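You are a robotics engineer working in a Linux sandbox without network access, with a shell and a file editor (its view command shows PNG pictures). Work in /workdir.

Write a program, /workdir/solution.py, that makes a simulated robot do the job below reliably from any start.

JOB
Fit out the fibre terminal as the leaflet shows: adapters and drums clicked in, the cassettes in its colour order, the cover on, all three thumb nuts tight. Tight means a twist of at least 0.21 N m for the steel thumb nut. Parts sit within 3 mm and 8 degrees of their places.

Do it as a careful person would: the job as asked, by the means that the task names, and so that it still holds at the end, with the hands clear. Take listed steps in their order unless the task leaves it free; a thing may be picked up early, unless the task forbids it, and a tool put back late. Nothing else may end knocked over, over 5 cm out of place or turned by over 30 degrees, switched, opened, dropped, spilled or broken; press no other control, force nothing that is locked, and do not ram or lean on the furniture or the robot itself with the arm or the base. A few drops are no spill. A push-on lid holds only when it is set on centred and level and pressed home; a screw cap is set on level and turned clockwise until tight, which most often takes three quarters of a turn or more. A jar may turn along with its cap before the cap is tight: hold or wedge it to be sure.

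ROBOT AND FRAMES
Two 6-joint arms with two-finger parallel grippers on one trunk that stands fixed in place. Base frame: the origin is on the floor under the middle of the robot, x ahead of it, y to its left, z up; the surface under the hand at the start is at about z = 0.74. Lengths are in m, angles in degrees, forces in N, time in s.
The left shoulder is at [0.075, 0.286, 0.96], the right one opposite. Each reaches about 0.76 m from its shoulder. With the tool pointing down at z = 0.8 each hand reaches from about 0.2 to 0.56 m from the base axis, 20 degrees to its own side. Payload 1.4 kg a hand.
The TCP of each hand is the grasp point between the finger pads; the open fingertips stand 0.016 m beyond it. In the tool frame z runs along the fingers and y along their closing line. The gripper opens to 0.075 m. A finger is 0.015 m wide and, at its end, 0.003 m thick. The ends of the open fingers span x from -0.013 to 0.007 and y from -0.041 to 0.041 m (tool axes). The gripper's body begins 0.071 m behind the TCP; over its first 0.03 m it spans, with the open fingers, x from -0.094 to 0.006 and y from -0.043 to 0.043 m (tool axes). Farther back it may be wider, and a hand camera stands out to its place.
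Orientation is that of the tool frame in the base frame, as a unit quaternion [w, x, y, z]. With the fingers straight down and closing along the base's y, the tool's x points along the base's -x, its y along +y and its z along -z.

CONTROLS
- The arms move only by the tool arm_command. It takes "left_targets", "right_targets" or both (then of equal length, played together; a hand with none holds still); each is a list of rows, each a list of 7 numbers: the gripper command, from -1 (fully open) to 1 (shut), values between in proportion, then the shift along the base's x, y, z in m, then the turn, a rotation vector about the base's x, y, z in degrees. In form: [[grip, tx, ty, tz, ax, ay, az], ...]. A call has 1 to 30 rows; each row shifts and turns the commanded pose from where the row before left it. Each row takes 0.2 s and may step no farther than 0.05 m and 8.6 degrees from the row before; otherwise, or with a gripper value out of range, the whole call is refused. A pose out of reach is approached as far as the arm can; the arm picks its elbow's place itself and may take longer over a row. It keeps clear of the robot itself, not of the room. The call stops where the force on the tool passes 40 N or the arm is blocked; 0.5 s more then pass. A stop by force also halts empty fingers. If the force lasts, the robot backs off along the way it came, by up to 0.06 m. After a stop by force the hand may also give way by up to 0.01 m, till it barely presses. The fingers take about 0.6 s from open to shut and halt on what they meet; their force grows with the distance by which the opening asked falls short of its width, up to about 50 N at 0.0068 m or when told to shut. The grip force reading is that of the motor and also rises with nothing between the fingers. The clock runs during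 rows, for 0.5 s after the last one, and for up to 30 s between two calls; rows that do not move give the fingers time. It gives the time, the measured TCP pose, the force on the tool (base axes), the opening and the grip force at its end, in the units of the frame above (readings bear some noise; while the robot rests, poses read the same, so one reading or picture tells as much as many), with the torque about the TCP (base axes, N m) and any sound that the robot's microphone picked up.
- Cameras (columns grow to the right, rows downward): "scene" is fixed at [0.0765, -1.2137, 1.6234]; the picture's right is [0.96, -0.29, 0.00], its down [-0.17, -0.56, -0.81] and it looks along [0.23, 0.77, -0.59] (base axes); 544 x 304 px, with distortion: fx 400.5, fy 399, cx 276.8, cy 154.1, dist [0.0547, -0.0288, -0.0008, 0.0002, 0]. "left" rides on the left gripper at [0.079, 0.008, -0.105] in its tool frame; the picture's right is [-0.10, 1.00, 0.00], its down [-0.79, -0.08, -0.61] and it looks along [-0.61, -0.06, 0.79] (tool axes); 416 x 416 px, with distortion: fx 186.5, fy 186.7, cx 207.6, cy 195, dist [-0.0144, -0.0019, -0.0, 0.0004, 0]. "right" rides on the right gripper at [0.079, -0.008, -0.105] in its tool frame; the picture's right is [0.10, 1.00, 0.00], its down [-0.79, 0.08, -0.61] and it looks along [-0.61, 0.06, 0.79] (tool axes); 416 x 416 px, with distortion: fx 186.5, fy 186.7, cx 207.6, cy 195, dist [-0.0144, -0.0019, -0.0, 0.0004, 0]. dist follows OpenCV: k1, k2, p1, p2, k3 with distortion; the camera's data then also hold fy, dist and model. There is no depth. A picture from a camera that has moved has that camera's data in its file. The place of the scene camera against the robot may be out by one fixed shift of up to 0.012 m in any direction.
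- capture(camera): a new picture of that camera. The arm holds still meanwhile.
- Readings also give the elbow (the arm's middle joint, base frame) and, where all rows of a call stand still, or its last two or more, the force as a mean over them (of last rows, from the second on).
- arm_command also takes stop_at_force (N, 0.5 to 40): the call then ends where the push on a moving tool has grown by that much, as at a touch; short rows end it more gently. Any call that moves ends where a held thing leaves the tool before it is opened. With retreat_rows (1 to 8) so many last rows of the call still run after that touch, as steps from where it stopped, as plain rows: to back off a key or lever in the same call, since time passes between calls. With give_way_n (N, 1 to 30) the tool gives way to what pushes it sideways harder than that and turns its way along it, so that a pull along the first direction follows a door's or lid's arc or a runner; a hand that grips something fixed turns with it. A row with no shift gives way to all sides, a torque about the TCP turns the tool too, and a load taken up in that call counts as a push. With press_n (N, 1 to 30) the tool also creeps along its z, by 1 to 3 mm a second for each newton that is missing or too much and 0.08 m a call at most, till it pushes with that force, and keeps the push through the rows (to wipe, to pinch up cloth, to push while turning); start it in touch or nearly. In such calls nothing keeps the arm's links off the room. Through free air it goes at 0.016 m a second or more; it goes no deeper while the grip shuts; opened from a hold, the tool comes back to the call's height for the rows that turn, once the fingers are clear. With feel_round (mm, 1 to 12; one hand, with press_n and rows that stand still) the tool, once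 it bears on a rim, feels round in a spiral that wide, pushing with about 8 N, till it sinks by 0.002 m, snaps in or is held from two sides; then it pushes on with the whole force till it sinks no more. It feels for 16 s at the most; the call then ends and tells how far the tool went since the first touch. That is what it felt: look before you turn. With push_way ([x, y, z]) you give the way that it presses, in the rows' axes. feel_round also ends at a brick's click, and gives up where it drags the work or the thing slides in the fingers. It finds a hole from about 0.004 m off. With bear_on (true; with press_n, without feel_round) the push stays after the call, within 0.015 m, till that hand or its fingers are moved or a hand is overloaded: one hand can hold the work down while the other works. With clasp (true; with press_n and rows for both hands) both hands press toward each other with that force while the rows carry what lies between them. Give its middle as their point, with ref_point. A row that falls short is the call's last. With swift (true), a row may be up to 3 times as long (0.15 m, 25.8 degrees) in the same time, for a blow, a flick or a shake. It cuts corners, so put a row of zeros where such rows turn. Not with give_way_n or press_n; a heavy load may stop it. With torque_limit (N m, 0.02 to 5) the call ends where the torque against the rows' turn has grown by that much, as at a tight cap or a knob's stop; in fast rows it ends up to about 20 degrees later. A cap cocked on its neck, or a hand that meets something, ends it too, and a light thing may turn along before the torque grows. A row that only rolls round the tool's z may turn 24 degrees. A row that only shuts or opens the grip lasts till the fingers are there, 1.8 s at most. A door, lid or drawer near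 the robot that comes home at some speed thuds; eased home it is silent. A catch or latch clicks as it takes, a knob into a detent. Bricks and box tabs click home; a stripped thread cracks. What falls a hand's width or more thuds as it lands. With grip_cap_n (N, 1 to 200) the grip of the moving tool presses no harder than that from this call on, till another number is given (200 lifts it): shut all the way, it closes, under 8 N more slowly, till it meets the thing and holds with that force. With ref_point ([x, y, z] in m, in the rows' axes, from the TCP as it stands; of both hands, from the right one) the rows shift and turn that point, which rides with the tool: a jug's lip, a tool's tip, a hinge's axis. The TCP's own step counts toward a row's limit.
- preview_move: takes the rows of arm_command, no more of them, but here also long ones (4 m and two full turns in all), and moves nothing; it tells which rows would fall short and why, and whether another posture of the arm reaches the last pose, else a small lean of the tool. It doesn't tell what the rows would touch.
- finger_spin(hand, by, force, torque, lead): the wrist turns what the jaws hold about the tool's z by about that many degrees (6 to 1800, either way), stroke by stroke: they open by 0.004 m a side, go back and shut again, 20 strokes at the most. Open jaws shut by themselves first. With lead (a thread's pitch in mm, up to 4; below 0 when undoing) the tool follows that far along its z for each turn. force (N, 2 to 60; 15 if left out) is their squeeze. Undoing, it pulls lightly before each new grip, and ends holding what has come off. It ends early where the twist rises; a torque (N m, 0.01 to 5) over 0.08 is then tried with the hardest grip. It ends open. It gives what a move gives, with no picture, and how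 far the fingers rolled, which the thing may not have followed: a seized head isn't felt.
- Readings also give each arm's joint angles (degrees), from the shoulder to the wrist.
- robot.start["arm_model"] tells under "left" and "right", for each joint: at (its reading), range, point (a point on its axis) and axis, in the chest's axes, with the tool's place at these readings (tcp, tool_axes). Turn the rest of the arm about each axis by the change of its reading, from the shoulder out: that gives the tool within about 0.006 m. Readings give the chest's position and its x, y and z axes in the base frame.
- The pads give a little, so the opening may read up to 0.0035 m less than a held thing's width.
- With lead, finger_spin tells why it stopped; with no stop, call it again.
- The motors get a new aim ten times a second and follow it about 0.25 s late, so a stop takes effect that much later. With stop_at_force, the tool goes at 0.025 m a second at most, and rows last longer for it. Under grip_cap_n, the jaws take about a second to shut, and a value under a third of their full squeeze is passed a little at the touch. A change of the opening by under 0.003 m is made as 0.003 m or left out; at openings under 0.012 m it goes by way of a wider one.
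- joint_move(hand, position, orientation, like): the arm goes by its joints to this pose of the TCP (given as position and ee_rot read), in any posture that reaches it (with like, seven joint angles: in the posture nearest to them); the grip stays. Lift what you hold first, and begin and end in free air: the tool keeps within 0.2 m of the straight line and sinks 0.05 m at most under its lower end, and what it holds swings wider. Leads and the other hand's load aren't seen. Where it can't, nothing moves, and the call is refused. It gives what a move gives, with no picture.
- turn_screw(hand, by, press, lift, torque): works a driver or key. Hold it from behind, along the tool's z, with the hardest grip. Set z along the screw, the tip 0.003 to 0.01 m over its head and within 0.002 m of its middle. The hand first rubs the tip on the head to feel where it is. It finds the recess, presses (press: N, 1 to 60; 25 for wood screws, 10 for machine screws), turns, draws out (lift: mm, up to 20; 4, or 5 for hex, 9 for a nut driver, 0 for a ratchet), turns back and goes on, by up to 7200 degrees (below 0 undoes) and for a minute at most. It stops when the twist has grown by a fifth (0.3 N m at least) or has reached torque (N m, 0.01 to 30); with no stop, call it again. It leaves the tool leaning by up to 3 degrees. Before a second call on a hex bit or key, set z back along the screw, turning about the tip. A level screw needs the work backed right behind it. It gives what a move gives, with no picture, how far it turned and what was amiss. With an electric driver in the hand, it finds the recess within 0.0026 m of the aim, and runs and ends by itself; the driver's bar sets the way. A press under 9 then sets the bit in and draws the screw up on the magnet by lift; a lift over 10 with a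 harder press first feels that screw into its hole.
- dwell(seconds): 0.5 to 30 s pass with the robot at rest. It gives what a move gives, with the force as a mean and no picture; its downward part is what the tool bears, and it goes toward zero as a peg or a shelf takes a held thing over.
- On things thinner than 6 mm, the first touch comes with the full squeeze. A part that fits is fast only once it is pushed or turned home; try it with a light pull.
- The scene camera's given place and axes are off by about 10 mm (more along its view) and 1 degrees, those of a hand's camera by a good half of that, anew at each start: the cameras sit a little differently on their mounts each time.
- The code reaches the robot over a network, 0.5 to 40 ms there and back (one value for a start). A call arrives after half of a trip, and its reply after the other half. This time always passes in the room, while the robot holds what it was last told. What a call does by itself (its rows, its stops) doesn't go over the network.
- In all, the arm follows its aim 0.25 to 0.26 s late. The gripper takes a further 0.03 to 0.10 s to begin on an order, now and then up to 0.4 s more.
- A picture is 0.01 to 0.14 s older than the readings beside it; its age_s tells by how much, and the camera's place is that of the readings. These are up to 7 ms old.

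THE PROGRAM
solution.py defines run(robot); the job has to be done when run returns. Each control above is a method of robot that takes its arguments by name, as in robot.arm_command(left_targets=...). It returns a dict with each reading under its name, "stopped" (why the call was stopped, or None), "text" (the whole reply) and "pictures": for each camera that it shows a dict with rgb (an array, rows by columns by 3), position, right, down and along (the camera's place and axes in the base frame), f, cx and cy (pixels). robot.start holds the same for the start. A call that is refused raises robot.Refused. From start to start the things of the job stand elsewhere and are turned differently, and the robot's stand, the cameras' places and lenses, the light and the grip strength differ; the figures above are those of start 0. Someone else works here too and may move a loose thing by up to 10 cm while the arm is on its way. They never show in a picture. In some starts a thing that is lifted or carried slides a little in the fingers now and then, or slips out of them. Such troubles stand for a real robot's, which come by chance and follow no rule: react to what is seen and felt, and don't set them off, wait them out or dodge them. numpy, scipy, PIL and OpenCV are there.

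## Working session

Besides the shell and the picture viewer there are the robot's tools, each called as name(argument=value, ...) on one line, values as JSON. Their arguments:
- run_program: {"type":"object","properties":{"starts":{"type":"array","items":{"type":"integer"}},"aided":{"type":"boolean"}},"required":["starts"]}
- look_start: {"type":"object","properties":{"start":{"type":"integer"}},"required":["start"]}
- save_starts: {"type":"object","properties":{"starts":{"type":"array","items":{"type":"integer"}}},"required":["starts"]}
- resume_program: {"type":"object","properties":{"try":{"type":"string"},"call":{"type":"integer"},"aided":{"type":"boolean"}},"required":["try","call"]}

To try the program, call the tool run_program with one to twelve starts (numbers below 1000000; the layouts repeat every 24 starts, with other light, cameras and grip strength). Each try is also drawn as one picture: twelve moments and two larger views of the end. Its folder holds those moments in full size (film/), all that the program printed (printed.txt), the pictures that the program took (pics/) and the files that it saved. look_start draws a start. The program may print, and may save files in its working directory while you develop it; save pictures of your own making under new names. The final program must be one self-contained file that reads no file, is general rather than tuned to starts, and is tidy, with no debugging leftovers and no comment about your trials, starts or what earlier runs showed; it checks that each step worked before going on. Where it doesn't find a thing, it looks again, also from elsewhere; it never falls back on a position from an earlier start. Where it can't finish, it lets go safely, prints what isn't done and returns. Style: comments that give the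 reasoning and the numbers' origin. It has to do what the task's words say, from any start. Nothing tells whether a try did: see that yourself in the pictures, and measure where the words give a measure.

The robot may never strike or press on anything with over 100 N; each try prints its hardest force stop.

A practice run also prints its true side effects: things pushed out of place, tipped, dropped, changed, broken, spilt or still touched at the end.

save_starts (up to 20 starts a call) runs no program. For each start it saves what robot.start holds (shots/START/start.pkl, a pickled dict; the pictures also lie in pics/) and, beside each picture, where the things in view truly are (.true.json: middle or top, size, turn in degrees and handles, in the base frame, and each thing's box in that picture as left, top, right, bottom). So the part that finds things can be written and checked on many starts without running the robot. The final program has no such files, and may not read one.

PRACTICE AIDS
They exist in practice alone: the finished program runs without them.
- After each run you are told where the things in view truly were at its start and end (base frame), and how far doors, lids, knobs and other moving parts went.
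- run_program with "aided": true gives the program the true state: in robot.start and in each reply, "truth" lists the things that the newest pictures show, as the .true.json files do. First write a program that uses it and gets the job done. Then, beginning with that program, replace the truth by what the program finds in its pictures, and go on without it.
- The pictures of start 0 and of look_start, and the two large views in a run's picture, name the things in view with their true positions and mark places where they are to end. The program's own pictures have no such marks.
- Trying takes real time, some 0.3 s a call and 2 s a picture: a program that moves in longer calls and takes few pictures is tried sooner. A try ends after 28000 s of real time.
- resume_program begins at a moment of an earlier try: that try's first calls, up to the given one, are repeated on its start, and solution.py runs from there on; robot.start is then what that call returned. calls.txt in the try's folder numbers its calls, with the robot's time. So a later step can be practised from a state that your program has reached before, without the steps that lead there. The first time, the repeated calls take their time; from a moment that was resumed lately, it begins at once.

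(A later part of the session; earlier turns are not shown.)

```bash
cd /workdir; sed -n 300,560p src/g_hands.py
```

```text
        arm.touch(self.over(seat, grip))
        if height() > 3.5 and seat.push:
            self.wiggle(arm, self.over(seat, grip, -4), 2.5, 1)
        clicked = self.press(arm, self.over(seat, grip), seat.push)
        self.let_go(arm, seat)
        self.inspect(arm, seat)
        seat.fast = seat.fast and clicked

    def wiggle(self, arm, tool, force, sense):
        """Push down with 3 N while a sideways force goes round twice and the part turns a
        little to and fro. This overcomes friction, and the guides' bevels do the rest."""
        centre = frame((tool @ arm.grip)[:3, 3])
        aims = []
        for i, way in enumerate(np.tile(circle(6)[::sense], (2, 1))):
            turn = 0 if arm.thing.kind.round else np.sin(i * np.pi / 2) * min(1.5 * DEG, 1.5 / arm.thing.kind.radius)
            aims.append(arm.aim_for(centre @ flat(0, 0, turn) @ inverse(centre) @ tool, force * way - 3 * UP))
        arm.goal = tool
        arm.play(aims + [arm.aim_for(tool, -3 * UP)])

    def press(self, arm, tool, push):
        """Press with the given force or, without one, harder and harder till it clicks."""
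        arm.heard, arm.goal = "", tool
        try:
            for force in [push] if push else (15, 21, 26, 30, 34, 37):
                arm.line(tool, force, stride=12)
                DEV('push', force, (arm.tool - tool)[:3, 3], arm.force, arm.heard)  #dbg
                if "snap" in arm.heard:
                    break
            arm.line(tool, 1.5, stride=25)
        except Trouble as trouble:
            DEV('press stopped', trouble, arm.heard)  #dbg
            if arm.thing and arm.opening < arm.hold.width - 7:
                self.dropped(arm)
        return bool(push) or "snap" in arm.heard

    def on_seat(self, shot, seat):
        """How far off its seat a picture shows a part, and the share of its edges that agree."""
        thing = seat.thing
        others = self.screens(thing) + [(HOUSING.shape, self.housing.pose)]
        heights = np.arange(-1, seat.depth + 2)[:, None]
        pose, share = shot.search(seat.kind.shape, raised(thing.pose, heights), SEATED, others)
        DEV.fit(shot, seat.kind.name, pose, share, 'seated')  #dbg
        return step_to(thing.pose, pose), share

    def inspect(self, arm, seat):
        """Check that a part sits on its seat, if need be from two more sides; it is fast if it is also right down.

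        Seated parts show over 0.6 of their edges, tipped ones under 0.45.
        """
        seat.fast, share = False, None
        for turn in (None, 50, -50):
            shot = self.look(arm) if turn is None else self.look_at(arm, seat.thing.pose[:3, 3], 190, turn)
            pose = self.sight_housing(shot, 7.5 if turn is None else 15)
            if pose is not None:
                self.set_housing(pose)
                miss, share = self.on_seat(shot, seat)
                DEV('INSPECT', seat.name, DEV.six(miss), share)  #dbg
                self.set_housing(levelled(pose))
                if share > 0.53:
                    seat.fast = miss[2] < 2.5
                    return
        if share is None:
            self.housing_in_doubt = True
            raise Trouble("the housing is not where it was")
        self.lose(seat.thing, "is not on its seat", tumbled=True)

    def poke(self, seat, arm, tool):
        """Press a part home with the shut fingertips; tool is in the axes of the housing."""
        self.travel(arm, raised(self.housing.pose @ tool, OVER_POSTS - tip_height(tool)), 30)
        self.check_housing(self.look(arm), 15)
        arm.settle(raised(self.housing.pose @ tool, 25), (2, 2, 3), 2)
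        self.check_housing(self.look(arm), 5)
        arm.settle(raised(self.housing.pose @ tool, 10), opening=SHUT)
        arm.touch(self.housing.pose @ tool)
        clicked = self.press(arm, self.housing.pose @ tool, seat.push)
        arm.line(raised(arm.goal, 40), opening=60)
        self.inspect(arm, seat)
        return clicked

    # ---- thumb nuts

    def stroke(self, seat, grip):
        """The headings about the grip's own that are in reach and clear, in clockwise order."""
        headings = grip.heading - span(105, 7.5) * DEG
        tools = self.place_of(seat, headings) @ grip.hold.pose
        room = self.clearance(grip.arm, tools, grip.hold.width + GAPE, self.obstacles(seat.thing))
        bad = (grip.arm.leeway(tools) < 6) | (room < -0.5)
        middle = len(headings) // 2
        bad[middle - 3:middle + 4] = False
        runs = np.cumsum(bad)
        DEV('stroke', headings[(runs == runs[middle]) & ~bad][[0, -1]] / DEG, grip.heading / DEG, grip.hold.tilt)  #dbg
        return headings[(runs == runs[middle]) & ~bad]

    def twirl(self, seat, arm, headings, pose, down=0.0, **options):
        """Turn the whole hand about the stud; pose is the tool's on the seat, at heading zero."""
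        tools = self.place_of(seat, headings) @ pose
        arm.goal = tools[-1]
        arm.play([arm.aim_for(tool, -down * UP) for tool in tools], **options)

    def start_thread(self, seat, grip):
        """Set the held nut on its stud and turn it till a light pull no longer lifts it off."""
        arm, headings = grip.arm, self.stroke(seat, grip)[-16:]
        first, last = grip._replace(heading=headings[0]), grip._replace(heading=headings[-1])
        self.bring(seat, first)
        for aside in ASIDES:
            self.land(seat, first, aside)
            pose = frame([0, 0, seat.depth - 3]) @ inverse(arm.grip) @ frame([aside, 0, 0])
            self.wiggle(arm, self.place_of(seat, headings[0]) @ pose, 1.2, 1)
            self.twirl(seat, arm, headings, pose, 3)
            DEV('turned', DEV.six(self.offset(seat, last)))  #dbg
            # Asking for 14 mm more pulls with 4 N at most, which is less than the housing weighs.
            arm.line(self.over(seat, last, seat.depth + 14))
            self.observe(arm, 5)
            DEV('pulled', DEV.six(self.offset(seat, last)), arm.force, arm.wrench[:3])  #dbg
            if self.offset(seat, last)[2] < seat.depth + 3:
                break
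            self.twirl(seat, arm, headings[::-1], raised(pose, 17))
        else:
            raise Trouble(f"the {seat.name} does not take its thread")
        arm.touch(self.over(seat, last, seat.depth - 2), 0)
        self.let_go(arm, seat)
        seat.turns = THREAD

    def screw(self, seat, grip):
        """Run a nut down, and tighten it.

        On the way down the jaws squeeze so lightly that they slip when the nut arrives.
        """
        arm, hold = grip.arm, grip.hold
        headings, pose, wide = self.stroke(seat, grip), raised(hold.pose, 2), hold.width + 12

        def surround(heading):
            self.travel(arm, raised(self.place_of(seat, heading) @ pose, 40), wide)
            self.follow_nut(self.look(arm), seat, 15)
            arm.settle(self.place_of(seat, heading) @ pose, (1.5, 1.5, 2), 3)

        def turn(headings, squeeze, torque, down=0.0):
            """Whether the twist grew by so much (N m) on the way."""
            arm.jaws(SHUT, grip_cap_n=squeeze)
            if abs(arm.opening - hold.width + 1) > 5:
                arm.jaws(wide)
                self.lose(seat.thing, "is not on its stud", tumbled=True)
            try:
                if down:
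                    arm.line(arm.goal, down, stride=12)
                self.twirl(seat, arm, headings, pose, down, torque_limit=torque)
                if down:
                    arm.line(arm.goal, stride=12)
            except Stopped as stop:
                DEV('turn stopped', stop, yaw_of(inverse(self.place_of(seat, headings[0]) @ pose) @ arm.tool) / DEG)  #dbg
                return "torque" in str(stop)
            finally:
                DEV('turn', squeeze, arm.opening, arm.moment[2], arm.wrench[[0, 1, 2, 5]])  #dbg
                arm.jaws(wide)
            return False

        surround(headings[0])
        for _ in range(int(seat.turns * 2 * np.pi / np.ptp(headings)) + 1):
            turn(headings, 8, 0.15)
            seat.turns = max(seat.turns - np.ptp(headings) / (2 * np.pi), 0.5)
            if not arm.in_step:
                break
            self.twirl(seat, arm, headings[::-1], pose)
            self.follow_nut(self.look(arm), seat, 5)
        # One degree a row, or the late stop would add much to the twist. The push keeps
        # the housing from turning along.
        start = grip.heading + 15 * DEG
        surround(start)
        tight = turn(start - np.arange(30) * 1.0 * DEG, 200, TIGHT, 14)
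        DEV.nut(self, seat, grip, surround, turn, start, tight)  #dbg
        arm.line(raised(arm.goal, 35))
        self.inspect(arm, seat)
        # Pictures judge a nut's height to 3 mm only, so one that has twice been tight is taken to be down.
        seat.tries += tight
        seat.fast = tight and (seat.fast or seat.tries > 1)

    def follow_nut(self, shot, seat, reach):
        """The housing may creep under the strokes. Where too little of it shows, it
        will do that the nut is still seen on its place."""
        pose = self.sight_housing(shot, reach)
        if pose is not None:
            self.set_housing(pose)
            DEV('height', DEV.six(self.on_seat(shot, seat)[0])[2])  #dbg
        elif self.on_seat(shot, seat)[1] < 0.5:
            self.housing_in_doubt = True
            raise Trouble("the housing is not where it was")

    # ---- sliding things on the table

    def rake(self, thing, arm, tool, shift):
        """Press the shut fingertips on a part, and draw it along by so much."""
        self.travel(arm, raised(tool, 45), 50)
        point = apply(inverse(thing.pose), apply(tool, TIP[:3, 3]))
        shot, before = self.look(arm), thing.pose
        self.refind(shot, thing, 24)
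        self.refind_neighbours(shot, thing)
        after = thing.pose @ flat(0, 0, self.same_heading(thing.kind, before, thing.pose))
        tool = moved(tool, apply(after, point) - apply(before, point))
        if self.clearance(arm, raised(tool, 4)[None], SHUT, self.obstacles(thing))[0] < -2:
            raise Trouble(f"the {thing.kind.name} cannot be drawn as planned")
        arm.settle(raised(tool, 14), (2, 2, 3), 3, opening=SHUT)
        down = 7 if thing.kind is COVER else 3
        arm.touch(raised(tool, -1), down)
        length = np.linalg.norm(shift)
        tools = [moved(tool, shift * share - UP) for share in np.linspace(0, 1, int(length / 8) + 2)]
        arm.goal = tools[-1]
        # The table rubs with about half the load.
        arm.play([arm.aim_for(pose, down * (0.5 * shift / length - UP)) for pose in tools])
        DEV('raked', thing.kind.name, shift, DEV.six(step_to(arm.goal, arm.tool)))  #dbg
        arm.goal = arm.tool
        arm.line(raised(arm.goal, 45))
        thing.pose = moved(thing.pose, shift)
        self.lose_sight(thing)

    def slide(self, grip, path):
        """Take the housing by a wall and slide it through these poses."""
        arm = grip.arm
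        self.travel(arm, raised(tool_for(grip, self.housing.pose), OVER_POSTS - 16), grip.hold.width + 20)
        for reach, height in ((15, 26), (5, 0)):
            self.check_housing(self.look(arm), reach)
            if apart(self.housing.pose, path[0]) > 20:
                raise Trouble("the housing has moved")
            arm.settle(raised(tool_for(grip, self.housing.pose), height), (2, 2, 2), 3)
        arm.jaws(SHUT, grip_cap_n=200)
        held = inverse(self.housing.pose) @ arm.tool
        if arm.opening < grip.hold.width + 4:
            goal = path[-1]
            try:
                self.drag(arm, held, path)
                # The housing trails the soft arm, so the aim is set beyond by what is still missing.
                for _ in range(2):
                    now = levelled(arm.tool @ inverse(held))
                    DEV('slid', DEV.xyw(path[0]), DEV.xyw(path[-1]), DEV.xyw(now), arm.opening, arm.wrench)  #dbg
                    further = goal @ inverse(now) @ path[-1]
                    if 6 < misplaced(now, path[-1]) < 30 and arm.leeway(further @ held) > -5:
                        self.drag(arm, held, [goal, further])
                        goal = further
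            finally:
                self.set_housing(levelled(arm.tool @ inverse(held)))
            arm.goal = arm.tool
            arm.line(arm.goal)
        arm.jaws(grip.hold.width + 20)
        arm.line(raised(arm.goal, OVER_POSTS - 16))
        self.check_housing(self.look(arm), 25)
        self.set_housing(levelled(self.housing.pose))

    def drag(self, arm, held, path):
        """Friction at the housing's four corners, 4.5 N in all, is in part made up for in advance."""
        feet, aims = HOUSING.corners[::2], []
        for a, b in zip(path, path[1:]):
            ways = apply(b, feet) - apply(a, feet)
            forces = 2.5 / 4 * ways / (np.linalg.norm(ways, axis=1, keepdims=True) + 1)
            for pose in (between(a, b, share) for share in (1 / 3, 2 / 3, 1)):
                tool = raised(pose, self.housing.pose[2, 3]) @ held
                twist = np.cross(apply(pose, feet) - tool[:3, 3], forces)[:, 2].sum()
                aims.append(arm.aim_for(tool, forces.sum(0), twist))
        arm.play(aims)
```

```bash
cd /workdir; cat src/c_parts.py
```

```text
# All sizes below were measured in close pictures of the hand cameras. A part's
# origin is the middle of its underside, with x along its longer side.

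SLOTS = [(-75.8, 6.7)] + [(-44.3 + 37.9 * i, 13.2) for i in range(4)]  # middle, half width
RAIL_Y, STACK, CRADLE, MIDDLE_ROW, POST_X, NOTCHES = -55, (-55, 47), (62, 47), -8, 113, (-70, 0, 70)
HALF_X, HALF_Y, WALL, RIM, FLOOR = 130, 105, 3.4, 32.8, 3.1
LID = 33.6  # the cover's top, over its own rim
THREAD = 6.6  # turns of a nut on its stud, with a pitch of 1 mm
HANDLE = (-34.5, 34.5, -6.7, 6.7, LID, 57.3)
FINGERTIPS = np.array([[-6.5, 0, 16], [6.5, 0, 16]])  # the ends of a finger's edge, in tool axes


def housing_solids():
    """Boxes and tubes of the housing without its floor; -y is the notched front."""
    inner_x, inner_y = HALF_X - WALL, HALF_Y - WALL
    boxes = mirrored((inner_x, HALF_X, -HALF_Y, HALF_Y, FLOOR, RIM), y=False)
    boxes += [(-inner_x, inner_x, inner_y, HALF_Y, FLOOR, RIM), (-inner_x, inner_x, -HALF_Y, -inner_y, FLOOR, 11)]
    ends = [-inner_x] + [x + side for x in NOTCHES for side in (-11, 11)] + [inner_x]
    boxes += [(a, b, -HALF_Y, -inner_y, 11, RIM) for a, b in zip(ends[::2], ends[1::2])]
    rail = [(-94, 94, -8, 8, FLOOR, 17)]
    ends = [-94] + [x + side * half for x, half in SLOTS for side in (-1, 1)] + [94]
    for a, b in zip(ends[::2], ends[1::2]):
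        rail += mirrored((a, b, 1.7, 8, 17, 24), x=False)
    cradle = [(-36, 36, -20, 20, FLOOR, 9)] + mirrored((40.4, 44.8, -16, 16, FLOOR, 15.5), y=False)
    cradle += mirrored((30, 40, 25.3, 30, FLOOR, 15.7))
    tubes = [(*STACK, 2.7, 0, FLOOR, 46.6), (0, MIDDLE_ROW, 14.6, 11.6, FLOOR, 9)]
    for side in (-1, 1):
        tubes += [(STACK[0] + side * 38, STACK[1], 2.7, 0, FLOOR, 42.8), (side * 62, MIDDLE_ROW, 4.8, 0, FLOOR, 18.5),
                  (side * POST_X, 0, 8, 0, FLOOR, 63), (side * POST_X, 0, 2.7, 0, 63, 74)]
    return boxes + shifted(rail, 0, RAIL_Y) + shifted(cradle, *CRADLE), tubes


def adapter_shape(half, caps):
    boxes = [(-half, half, -13.7, 13.7, 0, 9)] + mirrored((half, half + 4.7, -1.5, 1.5, 0, 9), y=False)
    for x in caps:
        boxes += mirrored((x - 4.4, x + 4.4, 13.7, 18.9, 1, 8), x=False)
    return Shape(boxes, lines=[((-half, y, 9), (half, y, 9)) for y in (-4.25, 4.25)], spacing=1)


def cassette_shape():
    boxes = [(-50, 50, -28, 28, 0, 4)] + mirrored((-50, 50, 25.1, 28, 4, 9), x=False)
    boxes += mirrored((47.1, 50, -25.1, 25.1, 4, 9), y=False)
    return Shape(boxes, [(0, 0, 9.2, 3.7, 4, 8.5)] + [(x, 0, 12.5, 11.1, 4, 7.5) for x in (-29, 29)])


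def grommet_shape():
    return Shape([(-10.6, 10.6, -2.1, 2.1, 3, 22)] + mirrored((-14.2, 14.2, 2.1, 7.5, 0, 22), x=False), spacing=1)


def cover_lines():
    """The cover is clear, so its edges are drawn as lines that nothing of it hides."""
    label = np.array(rectangle(30, 8, LID + 0.3))
    return np.array([*rectangle(HALF_X - 0.8, HALF_Y - 0.8, LID), *label + [0, 87.4, 0], *label - [0, 87.4, 0]])


def housing_shape():
    boxes, tubes = housing_solids()
    return Shape([(-HALF_X, HALF_X, -HALF_Y, HALF_Y, 0, FLOOR), *boxes], tubes, spacing=2.5)


def patch(xs, ys, z):
    return np.transpose(mesh(xs, ys, [z]))


def disc(radius, z):
    return np.vstack([[0, 0, 0], circle(8) * radius / 2, circle(8) * radius]) + z * UP


# Degrees about the jaws' closing line. At 52 the camera would be as low as the fingertips.
TILTS = (-8, 0, 8, 16, 22, 28, 35, 42, 49)


class Hold:
    """A way to hold a part: across width, with the fingers ending tip above its underside.

    It has one tool pose (in the part's axes) for each heading that the part's symmetry
    makes alike. A rough hold is off the middle, or steep, and only serves to fetch the part.
    """

    def __init__(self, width, tip, tilt, headings, at=(0, 0), turn=0, rough=False):
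        self.width, self.tip, self.tilt, self.turn = width, tip, tilt, turn
        self.rough = rough or tilt > 35
        R = pointing(0, tilt * DEG)
        # The middle of the pads' ends comes over the place, their lowest corner to tip.
        position = -R @ [0, 0, 11]
        position[2] = tip - (FINGERTIPS @ R.T)[:, 2].min()
        self.headings = np.multiply(headings, DEG)
        self.pose = flat(*at, turn * DEG) @ frame(position, R)
        self.poses = flat(0, 0, self.headings) @ self.pose
        self.slack = 5  # by which the shut jaws may miss the width
        self.release = self  # the hold as which the part is put down again


class Kind:
    """A sort of thing. Its marks are points of known colour, the most telling first. Each of
    its grasps is (width, tip, place, turn), the first being the one by which it is fitted.
    Shut fingertips press it home at its button, and draw it along by one of its handles.
    The more the hand is tilted, the flatter the camera's view; tight fits bear less of that.
    Its coat gives the colour at any point of its surface, if that is not all of the first mark's."""

    def __init__(self, name, count, shape, marks=(), grasps=(), hull=None, button=None, handles=None,
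                 steepest=35, coat=None):
        self.name, self.count, self.shape, self.marks, self.steepest = name, count, shape, marks, steepest
        self.coat = coat or (lambda *point: marks[0][0] if marks else "light")
        self.round = not len(shape.boxes)
        self.height, self.radius = shape.high[2], shape.radius
        self.button = np.array(button or (0, 0, self.height))
        self.handles = np.array(handles or [self.button])
        self.hull = hull or (shape if self.round else Shape([np.c_[shape.low, shape.high]], spacing=20))
        self.corners = np.array(list(itertools.product(*np.c_[shape.low, shape.high])))
        self.half = shape.high[:2]
        sides = [np.linspace(a, b, int(np.linalg.norm(np.subtract(b, a)) / 12) + 2) for a, b in rectangle(*self.half, 0)]
        self.outline = circle(12) * self.radius if self.round else np.vstack(sides)
        headings = range(0, 360, 15 if self.round else 180)
        self.holds = [Hold(width, tip, tilt, headings, *place, rough=i > 0)
                      for i, (width, tip, *place) in enumerate(grasps) for tilt in TILTS]

    def skin(self):
        """Points of the surface, the normals there, and their colours."""
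        points, normals = self.shape.surface()
        return points, normals, np.array([self.coat(*point) for point in points])

    def middle(self):
        return (self.skin[0].min(0) + self.skin[0].max(0)) / 2

    def beyond(self, poses, points):
        """How far, in plan view, points lie outside the footprint at each pose."""
        local = abs(apply(inverse(poses), points)[..., :2])
        if self.round:
            return np.linalg.norm(local, axis=-1) - self.radius
        x, y = np.moveaxis(local - self.half, -1, 0)
        return np.hypot(np.maximum(x, 0), np.maximum(y, 0)) + np.minimum(np.maximum(x, y), 0)


def adapter(colour, count, half, caps):
    marks = [(colour, patch(span(half - 2, 2.2), (-11, -8, 8, 11), 9)), ("pale", patch(span(half - 2, 2.2), [0], 9)),
             ("black", patch(caps, (-16.5, 16.5), 8))]
    return Kind(colour + " adapter", count, adapter_shape(half, caps), marks,
                [(38, 0), (2 * half + 9.4, 0, (0, 0), 90)], steepest=28,
                coat=lambda x, y, z: "black" if abs(y) > 13.7 else "plain" if abs(y) < 4.25 and z > 8 else colour)


def housing():
    """It is slid by a wall: at the corners' sides, the middles, and between the notches."""
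    kind = Kind("housing", 1, housing_shape(), hull=Shape(*housing_solids(), spacing=20))
    places = [((x, HALF_Y - WALL / 2), 0) for x in (-100, -35, 35, 100)] + [((HALF_X - WALL / 2, y), 90) for y in (-65, 65)]
    kind.holds = [Hold(WALL, 16, tilt, (0, 180), at, turn + flip)
                  for at, turn in places for flip in (0, 180) for tilt in (0, 16, 28)]
    return kind


HOUSING = housing()
SINGLE, TWIN = adapter("blue", 1, 6.4, [0]), adapter("green", 4, 12.9, [-6.4, 6.4])
SPLITTER = Kind("splitter", 1, Shape([(-40, 40, -25, 25, 0, 12)], lines=rectangle(32, 10.9, 12)),
                [("pale", patch(span(29, 9.7), (-8.5, 8.5), 12)), ("black", patch(span(36, 12), (-21, -16, 16, 21), 12))],
                [(50, 0), (50, 0, (-25, 0))], handles=[(-28, 0, 12), (28, 0, 12)],
                coat=lambda x, y, z: "light" if abs(x) < 32 and abs(y) < 10.9 and z > 11 else "black")
CASSETTES = [Kind(colour + " cassette", 1, cassette_shape(), [(colour, patch(span(47, 15.7), span(25, 12.5), 7))],
                  [(56, 0), (56, 0, (-35, 0))], button=(20, 18, 4), handles=[(-29, 0, 4), (29, 0, 4)])
             for colour in ("blue", "orange", "green", "brown")]  # from the bottom up, as in the leaflet
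NUT = Kind("thumb nut", 3, Shape(tubes=[(0, 0, 7, 2.8, 0, 5.2), (0, 0, 14, 0, 5.2, 13.5), (0, 0, 13, 0, 14.6, 15)], spacing=1),
           [("steel", disc(11, 15))], [(28, 3)], hull=Shape(tubes=[(0, 0, 14, 0, 0, 15)]), steepest=16,
           coat=lambda *point: "light")
CAPSULE = Kind("capsule", 1, Shape(tubes=[(0, 0, 10.55, 0, 1.1, 24.4), (0, 0, 10.85, 0, 24.4, 28.9), (0, 0, 9.45, 0, 29.6, 30)], spacing=1),
               [("orange", disc(8, 30))], [(22, 12)], hull=Shape(tubes=[(0, 0, 11, 0, 0, 30)]),
               coat=lambda x, y, z: "orange" if z > 24.4 else "light")
DRUM = Kind("drum", 2, Shape(tubes=[(0, 0, 14.5, 5, 0, 16), (0, 0, 14.5, 0, 16, 19.9), (0, 0, 16.25, 11.6, 19.9, 22.1)], spacing=1),
            [("yellow", disc(14, 22))], [(32, 12)], steepest=22)
GROMMET = Kind("grommet", 3, grommet_shape(), [("black", np.transpose(mesh(span(12, 6), (-5, 5), (2, 20))))],
               [(15, 6), (15, 12, (-8, 0)), (29, 12, (0, 0), 90)], steepest=28)
COVER = Kind("cover", 1, Shape([HANDLE], lines=[*cover_lines(), *rectangle(HALF_X, HALF_Y, 0)], spacing=2),
             [("yellow", patch(span(27, 6.75), (83, 92), LID)), ("yellow", patch(span(27, 6.75), (-83, -92), LID)),
              ("pale", patch(span(30, 10), (-3, 3), 57))],
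             [(14, LID + 3)], hull=Shape([(-HALF_X, HALF_X, -HALF_Y, HALF_Y, 0, LID), HANDLE], spacing=15),
             handles=[(0, -80, LID), (0, 80, LID), (-90, 0, LID), (90, 0, LID)])
BY_HANDLE = [Hold(14, RIM + LID + 4, tilt, (0, 180)) for tilt in TILTS]  # holds on the closed housing
KINDS = [COVER, SPLITTER, *CASSETTES, TWIN, SINGLE, DRUM, CAPSULE, GROMMET, NUT]

# What stays put: the strip that the adapters lie on, the leaflet on its easel (which leans
# back by 25 degrees from its front, -y), and the beam that carries the arms.
STRIP = Kind("strip", 1, Shape([(-130, 130, -7, 7, 0, 8)], spacing=2), [("black", patch(span(126, 6), (-4, 4), 8))])
EASEL = Shape([(-225, 225, 0.36 * z - 85, 85, z, z + 40) for z in range(0, 320, 40)], spacing=200)
LEAFLET = Kind("leaflet", 1, EASEL, hull=EASEL)
TRUNK = Kind("trunk", 1, Shape([(-135, 135, -380, 380, 0, 165)], spacing=200))


class Seat:
    """Where a part belongs in the housing. Its underside meets the guides at the height
    entry. It is pressed home with push (N), or, without one, till it clicks."""

    def __init__(self, name, kind, x, y, z, entry, push=None):
        self.name, self.kind, self.pose, self.push = name, kind, frame([x, y, z]), push
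        self.depth = entry - z
        self.thing, self.fast = None, False
        self.tries = 0  # to press or screw home what is on it
        self.turns = THREAD  # that a nut may still need


def leaflet_steps():
    """The seats of steps 2 to 10 of the leaflet; within each list the order is free."""
    sides = (("left", -1), ("right", 1))
    return [
        [Seat(f"adapter {i + 1}", TWIN if i else SINGLE, x, RAIL_Y, 17, 24) for i, (x, _) in enumerate(SLOTS)],
        [Seat("splitter", SPLITTER, *CRADLE, 9, 16, 10)],
        *[[Seat(kind.name, kind, *STACK, FLOOR + 9 * i, 46, 6)] for i, kind in enumerate(CASSETTES)],
        [Seat("stack nut", NUT, *STACK, FLOOR + 36, 46.6, 4)],
        [Seat("capsule", CAPSULE, 0, MIDDLE_ROW, FLOOR, 9, 8)]
        + [Seat(f"{name} drum", DRUM, 62 * side, MIDDLE_ROW, FLOOR, 18.5) for name, side in sides],
        [Seat(f"grommet {i + 1}", GROMMET, x, WALL / 2 - HALF_Y, 11, RIM, 12) for i, x in enumerate(NOTCHES)],
        [Seat("cover", COVER, 0, 0, RIM, 44, 14)],
        [Seat(f"{name} cover nut", NUT, POST_X * side, 0, RIM + LID, 74, 4) for name, side in sides],
    ]


@functools.cache
def assembly(*seats):
    """The housing with the parts of these seats, as one shape."""
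    parts = [(HOUSING.shape, np.zeros(3))] + [(seat.kind.shape, seat.pose[:3, 3]) for seat in seats]
    return Shape(np.vstack([shape.boxes + place[:, None] for shape, place in parts]),
                 np.vstack([shape.tubes + (x, y, 0, 0, z, z) for shape, (x, y, z) in parts]),
                 np.vstack([shape.lines + place for shape, place in parts]), spacing=2.5)


# The hand, in tool axes. At these depths z a finger runs from its front face back
# to the given x and is so thick; measured in pictures of one hand by the other.
FINGER_Z = np.array([16, 6, -5, -12, -22, -31, -44, -52])
FINGER_BACK = np.array([-6.5, -16, -27, -35, -47, -62, -96, -96])
FINGER_THICK = np.array([2.8, 4.5, 6.4, 7.6, 11.7, 15.5, 21.5, 24])
FINGER_FRONT = 6.8
BODY = [(-96, 10, -48, 48, -101, -62), (-76, -12, -32, 32, -170, -101)]
# The outline of a finger as its own camera sees it: x, y beyond half the opening, z.
FINGER_OUTLINE = np.array([(-39.9, 1.9, -23), (-22.8, 0.5, -5), (-5.5, 0.3, 16), (6.5, 0.3, 16),
                           (6.5, 2.8, 16), (7, 7.4, -11.5), (7.1, 11.7, -22), (7, 19.4, -40)])
TIP = frame([0, 0, 16])


def hand_pieces(opening):
    """Corner points of convex pieces that together make up the hand."""
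    pieces = [list(itertools.product(*np.reshape(box, (3, 2)))) for box in BODY]
    for side in (-1, 1):
        levels = [[(x, side * (opening / 2 + y), z) for x in (FINGER_FRONT, back) for y in (0, thick)]
                  for z, back, thick in zip(FINGER_Z, FINGER_BACK, FINGER_THICK)]
        levels.append([(x, y, -70) for x, y, _ in levels[-1]])
        pieces += [lower + upper for lower, upper in zip(levels, levels[1:])]
    return np.array(pieces, float)


def hand_points(opening, mount):
    """Points over the hand's surface, closest together near the fingertips."""
    points = []
    for z in (16, 12, 7, 1, -6, -14, -23, -33, -44, -54):
        back, thick = (np.interp(-z, -FINGER_Z, table) for table in (FINGER_BACK, FINGER_THICK))
        for x in np.linspace(back, FINGER_FRONT, int((FINGER_FRONT - back) / (6 - z / 8)) + 2):
            points += [(x, side * (opening / 2 + y), z) for side in (-1, 1) for y in (0, thick)]
    for box in BODY:
        points += itertools.product(np.linspace(*box[:2], 5), np.linspace(*box[2:4], 5), box[5:])
    # The camera is a 20 mm cube just behind its lens, on a stick from the motor.
    cube = apply(mount, list(itertools.product((-11, 0, 11), (-11, 0, 11), (-22, 0))))
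    return np.vstack([points, cube, np.linspace((-12, 0, -120), cube.mean(0), 6)])
```

```bash
cd /workdir; cat src/f_bench.py
```

```text
# --------------------------------------------------------------- the bench

CROSSING = 112  # least height of a hand between places: the handle of the fitted cover is 90 high
SURE = 0.57  # true sightings of a part from close by score over 0.6, chance fits under 0.55


def misplaced(A, B):
    """How far the housing's corners lie apart at two poses, or at one and each of many."""
    return np.linalg.norm(apply(A, HOUSING.corners) - apply(B, HOUSING.corners), axis=-1).max(-1)


class Thing:
    """A part, at a pose on the bench or on its seat in the housing, or a fixture.

    The pose of a fallen part is an upright stand-in with the same middle and top.
    """

    def __init__(self, kind, pose):
        self.kind, self.pose, self.seat = kind, pose, None
        self.held = False
        self.former = []  # poses that it was moved away from
        self.lie = None  # of a fallen part: its true pose in the stand-in's axes
        self.aboard = False  # whether it has fallen into the housing

    @property
    def fallen(self):
        return self.lie is not None

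    @property
    def place(self):
        """Its true pose, whichever way up it lies."""
        return self.pose @ self.lie if self.fallen else self.pose

    def gap(self, kind, poses):
        """Room in plan view between this thing and one of that kind at each pose, up to 80 mm."""
        room = np.minimum(self.kind.beyond(self.pose, poses[:, :3, 3]) - kind.radius, 80)
        near = room < 80
        inside = room[near] + kind.radius - kind.half.min()
        room[near] = np.minimum(kind.beyond(poses[near], apply(self.pose, self.kind.outline)).min(-1), inside)
        return np.minimum(room, 80)


class Bench:
    """What is known of the work place, and how the cameras find it out."""

    def __init__(self, robot):
        self.arms = [Arm(robot, name) for name in SHOULDERS]
        self.housing = Thing(HOUSING, flat(540, 0))  # only where to look first
        self.things = []
        self.mirages = []  # things that a closer look did not find
        self.tumbled = set()  # kinds of which the missing part may lie any way up
        self.fixtures = [Thing(TRUNK, np.eye(4))]
        self.strip = self.leaflet = self.table = None
        self.parked = set()
        self.surveys = 0

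    @property
    def loose(self):
        return [thing for thing in self.things if not (thing.seat or thing.held or thing.aboard)]

    @property
    def missing(self):
        return [kind for kind in KINDS if sum(thing.kind is kind for thing in self.things) < kind.count]

    def set_housing(self, pose):
        for thing in self.things:
            if thing.seat or thing.aboard:
                thing.pose = pose @ (thing.seat.pose if thing.seat else inverse(self.housing.pose) @ thing.pose)
        self.housing.pose = pose

    def assign(self, seat, thing):
        seat.thing, seat.fast, seat.tries = thing, False, 0
        thing.seat, thing.pose = seat, self.housing.pose @ seat.pose

    def forget(self, thing):
        self.things.remove(thing)
        if thing.seat:
            thing.seat.thing, thing.seat.fast = None, False

    def obstacles(self, *but):
        return [t for t in [self.housing] + self.things + self.fixtures if t not in but and not t.held]

    def screens(self, *but):
        """Things that may hide others from a camera."""
        return [(t.kind.shape, t.place) for t in self.things if t not in but and not t.held and t.kind is not COVER]

    def on_table(self, kind, poses):
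        """How far the footprint lies inside the table's edges at each pose."""
        corners = apply(poses, kind.outline if kind.round else kind.corners)[..., :2]
        return np.minimum(corners - self.table[0], self.table[1] - corners).min((-1, -2))

    def clearance(self, arm, poses, opening, obstacles, own=None):
        """The least room round the hand at each pose, beyond a margin, up to 8 mm.

        The margin is 1.5 mm at the fingertips and grows by 0.04 of the distance
        from them, for a tool that leans two degrees more than it should. If the hand comes
        for a part of its own, nothing else may be between the jaws or hide it from the camera;
        but to get at one that has fallen into the housing, the fingers may even brush the walls.
        """
        points = hand_points(opening, arm.mount)
        solid = len(points)
        if own and not own.aboard:
            jaws = np.transpose(mesh((-5, 5), span(opening / 2, 4), [10]))
            points = np.vstack([points, jaws, np.linspace((0, 0, -8), arm.mount[:3, 3], 16)])
        margin = (-1.5 if own and own.aboard else 1.5) + 0.04 * np.linalg.norm(points - TIP[:3, 3], axis=1)
        world = apply(poses, points)
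        room = np.where(points[:, 2] < 0, world[..., 2], np.inf)
        for thing in obstacles:
            hull = thing.kind.hull
            if len(poses) and apart(poses, thing.pose).min() < hull.radius + 200:
                local = apply(inverse(thing.place), world)
                near = ((local > hull.low - 15) & (local < hull.high + 15)).all(-1)
                near[:, solid:] &= thing is not own
                room[near] = np.minimum(room[near], hull.distance(local[near]))
        return np.minimum((room - margin).min(1), 8)

    # ---- moving a camera about

    def look(self, arm):
        return arm.look([(t.kind.hull if t.kind is COVER else t.kind.shape, t.place) for t in self.obstacles()])

    def travel(self, arm, goal, opening=None):
        """Take one hand to a pose, with the other out of its way."""
        for other in self.arms:
            if other is not arm:
                self.park(other)
        self.parked.discard(arm)
        # At the crossing height the leaflet has leant 40 mm back from its foot.
        fence = apply(self.leaflet.pose, LEAFLET.outline)[:, 0].min() + 20 if self.leaflet else np.inf
        arm.cross(goal, CROSSING, fence, opening)

    def park(self, arm):
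        if arm not in self.parked:
            arm.cross(frame([270, 420 * arm.side, 230], pointing(25 * DEG * arm.side, 0)), CROSSING, np.inf)
            self.parked.add(arm)

    def vantages(self, arm, target, distances):
        """Poses that show the target from these distances, 16 degrees from the tool's z,
        in the half of the picture that the fingers leave free; also their tilts and rolls."""
        heading = np.arctan2(*(target - arm.shoulder)[1::-1])
        yaw, tilt, roll, distance = mesh(heading + span(30, 30) * DEG, np.arange(0, 41, 8) * DEG,
                                         span(90, 30) * DEG, distances)
        R = pointing(yaw, tilt, roll)
        sight = arm.mount[:3, 3] + np.outer(distance, [-np.sin(16 * DEG), 0, np.cos(16 * DEG)])
        poses = frame(target - np.einsum("nij,nj->ni", R, sight), R)
        good = (arm.leeway(poses) > 5) & (poses[:, 2, 3] > CROSSING) & (poses[:, 1, 3] * arm.side > -170)
        good[good] = self.clearance(arm, raised(poses[good], -25), WIDEST, self.obstacles()) > 5
        return poses[good], tilt[good], roll[good]

    def look_at(self, arm, target, distance, turn=0.0):
        """A picture of the target from as steeply above as may be, with a roll near turn (degrees)."""
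        poses, tilt, roll = self.vantages(arm, np.asarray(target, float), np.multiply(distance, [1, 1.2, 1.5, 1.9]))
        if not len(poses):
            raise Trouble(f"the {arm.name} camera cannot get a view")
        far = np.linalg.norm(poses[:, :3, 3] - target, axis=1)
        best = poses[np.argmin(tilt / DEG + 0.25 * abs(roll / DEG - turn) + 0.15 * far)]
        self.travel(arm, best, None if arm.thing else WIDEST)
        return self.look(arm)

    def nearest_arm(self, point):
        return min(self.arms, key=lambda arm: abs(arm.shoulder[1] - point[1]) + 80 * (arm in self.parked))

    # ---- the housing, and the arms' errors

    @property
    def covered(self):
        return any(thing.seat and thing.kind is COVER for thing in self.things)

    def sight_housing(self, shot, reach, others=()):
        """The housing as this picture shows it near where it is expected, or None."""
        # The cover dims the housing's own edges, so under it the coloured parts are fitted too.
        inside = [thing for thing in self.things if self.covered and thing.seat and thing.seat.fast]
        shape = assembly(*(thing.seat for thing in inside))
        others = self.screens(*inside) + list(others)
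        dimmed = 0.08 * (self.covered or any(arm.thing and arm.thing.kind is COVER for arm in self.arms))
        best = (None, 0)
        for reach in sorted({reach, 25}):
            pose, share = refind_housing(shot, self.housing.pose, reach, others, shape=shape)
            DEV.fit(shot, 'closed' if self.covered else 'housing', pose, share)  #dbg
            DEV('housing', DEV.six(step_to(self.housing.pose, pose)), share)  #dbg
            # A fit that barely moves the housing needs less evidence than one that does.
            moved_by = misplaced(pose, self.housing.pose)
            level = not self.table or (abs(pose[2, 3]) < 12 and pose[2, 2] > np.cos(3 * DEG))
            merit = level * (share + dimmed - (0.54 if moved_by < 7 else 0.63))
            best = max(best, (pose, merit), key=lambda result: result[1])
            if merit > 0.14:
                break
        return best[0]

    def seek_housing(self, arm):
        """Look for the housing from one place after another; the picture and its pose in it."""
        for dx, dy, turn in ((0, 0, 0), (0, 0, -60), (-70, 50, 30), (70, -50, -30), (-70, -70, 0), (70, 70, 60)):
            shot = self.look_at(arm, self.housing.pose[:3, 3] + [dx, dy, 0], 360, turn * arm.side)
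            pose = self.sight_housing(shot, 25)
            pose = find_housing(shot) if pose is None else pose
            if pose is not None:
                self.set_housing(levelled(pose))
                return shot, pose
        raise Trouble("the housing is not to be seen")

    def calibrate(self):
        """Find each arm's joint offsets from views of the housing in very different postures."""
        sightings = []
        for arm in self.arms:
            shot = Shot(arm.robot.start["pictures"][arm.name], arm)
            arm.balance = arm.balance * shot.white_balance()
            arm.find_fingers([shot])
        for arm in self.arms:
            shot, pose = self.seek_housing(arm)
            own = [(shot, inverse(shot.pose) @ pose)]
            poses = self.vantages(arm, self.housing.pose[:3, 3], (270, 350))[0]
            angles = backward(arm.shoulder, poses)[0] * [3, 2, 2, 1.5, 1.5, 0.5]  # by their usual ranges
            chosen = [np.linalg.norm(angles - angles.mean(0), axis=1).argmax()]
            while len(chosen) < 7:
                chosen.append(np.linalg.norm(angles[:, None] - angles[chosen], axis=2).min(1).argmax())
            for i in sorted(chosen, key=lambda i: angles[i, 5] * arm.side):
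                self.fit_arms(sightings + own)
                self.travel(arm, poses[i])
                shot = self.look(arm)
                pose = self.sight_housing(shot, 25)
                pose = find_housing(shot) if pose is None else pose
                if pose is not None:
                    own.append((shot, inverse(shot.pose) @ pose))
            arm.find_fingers([shot for shot, _ in own])
            sightings += own
        self.fit_arms(sightings)

    def fit_arms(self, sightings):
        """Joint offsets, camera leans and the housing's place that best explain the sightings.

        A sighting is good to about 1 mm and 0.25 degrees, and one far off counts for little.
        Offsets are expected within 3 degrees, a camera's lean about the fingertips within 0.4.
        """
        def unpack(x):
            for arm, part in zip(self.arms, x[3:].reshape(2, 9)):
                arm.offsets, arm.lean = part[:6], part[6:]
            return flat(*x[:3])

        def misses(x):
            housing = unpack(x)
            steps = [step_to(housing, shot.arm.true_pose(shot.q) @ shot.arm.mount @ seen) for shot, seen in sightings]
            steps = np.array(steps) / np.repeat([1, 0.25 * DEG], 3)
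            size = (steps ** 2).mean(1, keepdims=True) / 6 + 1e-9
            steps *= np.sqrt(np.log1p(size) / size)
            return np.r_[steps.ravel(), x[3:] / np.tile(np.repeat([3, 0.4], [6, 3]) * DEG, 2)]

        x = np.concatenate([self.housing.pose[:2, 3], [yaw_of(self.housing.pose)]]
                           + [np.r_[arm.offsets, arm.lean] for arm in self.arms])
        result = least_squares(misses, x, x_scale=np.r_[100, 100, np.ones(19)], method="lm", xtol=1e-4, ftol=1e-4)
        self.set_housing(unpack(result.x))
        DEV('fit_arms', len(sightings), result.x[:2], result.x[2:] / DEG, 'rms', np.sqrt((result.fun[:-18].reshape(-1, 6) ** 2).mean(1)))  #dbg

    # ---- the table and the loose parts

    def survey(self):
        """Pictures of the whole table. Each further survey takes them from other places."""
        x, y, turn = ((0, 0, 0), (-50, 70, 60), (50, -60, -60), (0, 110, -30))[self.surveys % 4]
        self.surveys += 1
        places = ((500, 130), (340, 130), (340, 400), (500, 400), (660, 400), (660, 130))
        return [self.look_at(arm, [a + x, (b + y) * arm.side, 0], 330, turn)
                for arm in sorted(self.arms, key=lambda arm: arm in self.parked) for a, b in places]

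    def map_table(self, shots):
        """Find the table's edges, the dark strip and the leaflet, steep views counting most."""
        xs, ys = np.arange(150, 1000, 3), np.arange(-800, 800, 3)

        def level(z):
            return np.stack(np.broadcast_arrays(xs[:, None], ys, z), -1)

        def share(colour, z):
            grid, votes, weights = level(z), 0, 1e-4
            for shot in shots:
                way = shot.pose[:3, 3] - grid
                weight = shot.shows(grid) * (way[..., 2] / np.linalg.norm(way, axis=-1)) ** 8
                votes = votes + weight * shot.sample(shot.pixels(grid), shot.colours[colour].astype(np.float32))
                weights = weights + weight
            return votes / weights

        bare = share("table", 0)
        front = xs[np.argmax(bare[:, abs(ys) < 450].mean(1) > 0.5)]
        sides = ys[bare[(xs > front) & (xs < front + 450)].mean(0) > 0.5]
        self.table = [[front, sides.min()], [front + 640, sides.max()]]
        # The strip lies along the front edge, and the leaflet stands at the back. Unlike
        # the black parts, the strip is narrow; and nowhere along it does the table show.
        depth = (xs[:, None] - front) * (ys > sides.min() + 20) * (ys < sides.max() - 20)
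        depth = depth * (HOUSING.beyond(self.housing.pose, level(0)) > 15)
        flanks = np.roll(bare, 6, 0) * np.roll(bare, -6, 0)
        narrow = share("black", STRIP.height) * (0.3 + flanks) + 0.5 * share("green", 17) - 1.5 * bare
        narrow = np.where((depth > 30) & (depth < 130), narrow, -1)
        self.strip = Thing(STRIP, best_oblong(narrow, xs, ys, STRIP.half - [0, 2], (6, 12), 90 + span(4, 1)))
        taken = (1 - 2 * bare) * (depth > 390) * (depth < 640)
        self.leaflet = Thing(LEAFLET, best_oblong(taken, xs, ys, LEAFLET.half - [5, 0], (0, 20), -90 + span(12, 1.5)))
        self.fixtures[1:] = [self.strip, self.leaflet]
        DEV('table', np.ravel(self.table), 'strip', DEV.xyw(self.strip.pose), 'leaflet', DEV.xyw(self.leaflet.pose))  #dbg

    def rests(self, kind, pose):
        """How a part at about this pose may be lying: as it is or, if it is an adapter,
        flat on the table, flat across the strip, or leaning on the strip's end."""
        along, across, _ = (inverse(self.strip.pose) @ pose)[:3, 3]
        past_end = abs(along) - STRIP.half[0]
        if kind not in (SINGLE, TWIN) or abs(across) > 20 or past_end > 25:
            return [pose]
        square = yaw_of(pose) + wrapped(yaw_of(self.strip.pose) - yaw_of(pose), np.pi)
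        rests = [flat(*pose[:2, 3], yaw, STRIP.height) for yaw in (yaw_of(pose), square) if past_end < 10]
        if past_end > -15:
            outward = np.sign(along * np.cos(square - yaw_of(self.strip.pose)))
            rests += [flat(*pose[:2, 3], square, 6) @ frame(R=rot(1, outward * tilt * DEG)) for tilt in (16, 25)]
        return rests + [levelled(pose)] * bool(past_end > 0)

    def sight(self, shot, kind, pose, reach, others, akin=True):
        """A loose part's pose in a picture, within reach of a guess, and how sure that is (up to 1).

        It is sought by its colours and, as glare may bleach them, then by its edges.
        """
        poses = around(pose, span(reach, max(2, reach / 10)), [0] if kind.round else span(reach / 2, 3))
        found = self.sight_at(shot, kind, best_painted(shot, kind, poses, others, akin)[0], others, akin)
        if found[1] < SURE and reach > 5:
            pose = poses[shot.scan(kind.shape, poses, others).argmax()]
            found = max(found, self.sight_at(shot, kind, pose, others, akin), key=lambda result: result[1])
        return found

    def sight_at(self, shot, kind, pose, others, akin):
        results = []
        for rest in self.rests(kind, pose):
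            level = rest[2, 2] > np.cos(8 * DEG)
            rest = slid_along_view(shot, pose, step_to(pose, rest))
            poses = around(rest, span(4, max(1, kind.radius / 80)), [0] if kind.round else span(min(8, 400 / kind.radius), 1.5))
            found, share = shot.search(kind.shape, poses, STANDING if level else LEANING, others)
            match = paint_match(shot, kind, found[None], others, akin)[0][0]
            DEV.fit(shot, kind.name, found, share, f'm{match:.2f}')  #dbg
            # The fit may have drifted along the view, and a round part's turn means nothing.
            found = slid_along_view(shot, found, np.r_[found[:3, :3].T @ UP * (rest - found)[2, 3], 0, 0, 0])
            found = frame(found[:3, 3], rest[:3, :3]) if kind.round else levelled(found, rest[2, 3]) if level else found
            # Edges and colours should agree, but very good edges will do alone. The cover's are faint.
            share += 0.15 * (kind is COVER)
            results.append((found, np.clip(match + 0.1, share - 0.3, share) + 0.05 * level))
        return max(results, key=lambda result: result[1])

    def take_stock(self, shots):
        """Add the parts that these pictures show and that are not yet known.

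        A true part shows in most of the pictures that have its place in view, though up to
        30 mm elsewhere; steep views count most.
        """
        def weight(shot, pose):
            return (1 + (apart(shot.pose, pose) / shot.pose[2, 3]) ** 2) ** -2

        def namesakes(pose):
            near = [min(spots[shot], key=lambda s: apart(s[1], pose), default=None) for shot in shots]
            return [(shot, s) for shot, s in zip(shots, near) if s and apart(s[1], pose) < 30]

        def support(pose):
            votes = {shot: match for shot, (match, _) in namesakes(pose)}
            views = [shot for shot in shots if shot in votes or paint_match(shot, kind, pose[None], screens)[1][0]]
            return np.average([votes.get(shot, 0) for shot in views] + [0], weights=[weight(s, pose) for s in views] + [0.1])

        def claim(pose):
            for shot, taken in namesakes(pose):
                spots[shot] = [s for s in spots[shot] if s is not taken]

        def trust(pose):
            return 0.6 ** sum(t.kind is kind and apart(t.pose, pose) < 20 for t in self.mirages)

        # Upside down, a small part has much the same colours, so it is left to a closer search.
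        for kind in (kind for kind in self.missing if kind not in self.tumbled or kind.radius > 40):
            known = [thing for thing in self.things if thing.kind is kind]
            screens = self.screens(*known) + [(HOUSING.shape, self.housing.pose)]
            spots = {shot: spot(shot, kind, 0, screens) for shot in shots}
            for thing in known:
                claim(thing.pose)
            found = []
            while len(found) < kind.count - len(known) + 2:
                rated = [(support(pose) * match ** 0.5 * trust(pose), weight(shot, pose), shot, pose)
                         for shot in shots for match, pose in spots[shot] if self.is_vacant(kind, pose)]
                score, _, shot, pose = max(rated, key=lambda r: r[0] * r[1] ** 0.3, default=(0, 0, 0, 0))
                if score < 0.25:
                    break
                claim(pose)
                pose, sureness = self.sight(shot, kind, pose, 4, screens, akin=False)
                DEV.stock(kind, score, pose, sureness)  #dbg
                found += [(score * sureness, pose)] if sureness > 0.42 else []
            for _, pose in sorted(found, key=lambda f: -f[0]):
                if kind in self.missing and self.is_vacant(kind, pose):
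                    self.things.append(Thing(kind, pose))

    def is_vacant(self, kind, pose):
        """Whether a part could lie here: on the table, and not in something else."""
        others = [t for t in self.obstacles() if t is not self.strip or kind not in (SINGLE, TWIN)]
        return self.on_table(kind, pose) > -15 and all(
            t.gap(kind, pose[None])[0] > -7 - kind.radius / 8 and t.kind.beyond(t.pose, pose[:3, 3]) > 6 for t in others)

    # ---- fallen parts

    def clues(self, shots, kind, but=None):
        """The first picture that shows the housing places it, and the others are brought into agreement."""
        sightings = [(shot, self.sight_housing(shot, 15)) for shot in shots if shot.shows(self.housing.pose[None, :3, 3])[0]]
        for i, (shot, pose) in enumerate(sighting for sighting in sightings if sighting[1] is not None):
            self.set_housing(self.housing.pose if i else levelled(pose))
            shot.pose, shot.tool = self.housing.pose @ inverse(pose) @ [shot.pose, shot.tool]
        return [Clues(shot, kind, self.obstacles(but)) for shot in shots]

    def suspects(self, clues, place, reach, count):
        """Points within reach of a place where a fallen part may be, the likeliest first."""
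        kind = clues[0].kind
        points = np.transpose(mesh(span(reach, 4), span(reach, 4), (8, 16, 26, 38, 52, 68, 84))) + place
        points = points[(points[:, :2] > self.table[0]).all(1) & (points[:, :2] < self.table[1]).all(1)]
        points = points[(points[:, 2] < 20) | (HOUSING.beyond(self.housing.pose, points) < 8)]
        points = points[LEAFLET.beyond(self.leaflet.pose, points) > -20]
        votes, views = np.sum([clue.votes(points) for clue in clues], 0)
        scores, found = votes / (views + 1) - points[:, 2] / 1500, []
        for mirage in (thing for thing in self.mirages if thing.kind is kind and thing.fallen):
            scores[apart(frame(points), mirage.pose) < 15] *= 0.6
        while len(found) < count and scores.max(initial=0) > 0.1:
            found.append(points[scores.argmax()])
            DEV('suspect', found[-1], scores.max())  #dbg
            scores[np.linalg.norm((points - found[-1]) * [1, 1, 0.4], axis=1) < 8 + kind.radius] = 0
        return found

    def hunt(self, kind, place, shots):
        """The pose of a fallen part in pictures of a place from three sides, or None.

        Steel hardly stands out from the housing, but round parts are quick to try at many places.
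        True finds are more than 0.5 sure in the two better pictures, chance fits less.
        """
        clues = self.clues(shots, kind)
        points = self.suspects(clues, place, 140, 14 if kind.round else 3)
        if not points:
            return None
        pose = best_lie(clues, points, all_attitudes(kind), max(6, 0.4 * kind.radius), self.housing.pose)
        DEV('lie', kind.name, DEV.xyw(pose), [round(float(clue.sureness(pose)), 2) for clue in clues])  #dbg
        return pose if np.mean(sorted(clue.sureness(pose) for clue in clues)[1:]) > 0.5 else None

    def sight_fallen(self, shot, thing, reach):
        """Like sight, for the stand-in of a fallen part."""
        clue, = self.clues([shot], thing.kind, thing)
        lie, offsets = thing.place, span(reach - 4, 10)
        middle = apply(lie, thing.kind.middle)
        pose = best_lie([clue], middle + patch(offsets, offsets, 0), [lie[:3, :3]], 6, self.housing.pose)
        return moved(thing.pose, apply(pose, thing.kind.middle) - middle), clue.sureness(pose) + 0.12
```

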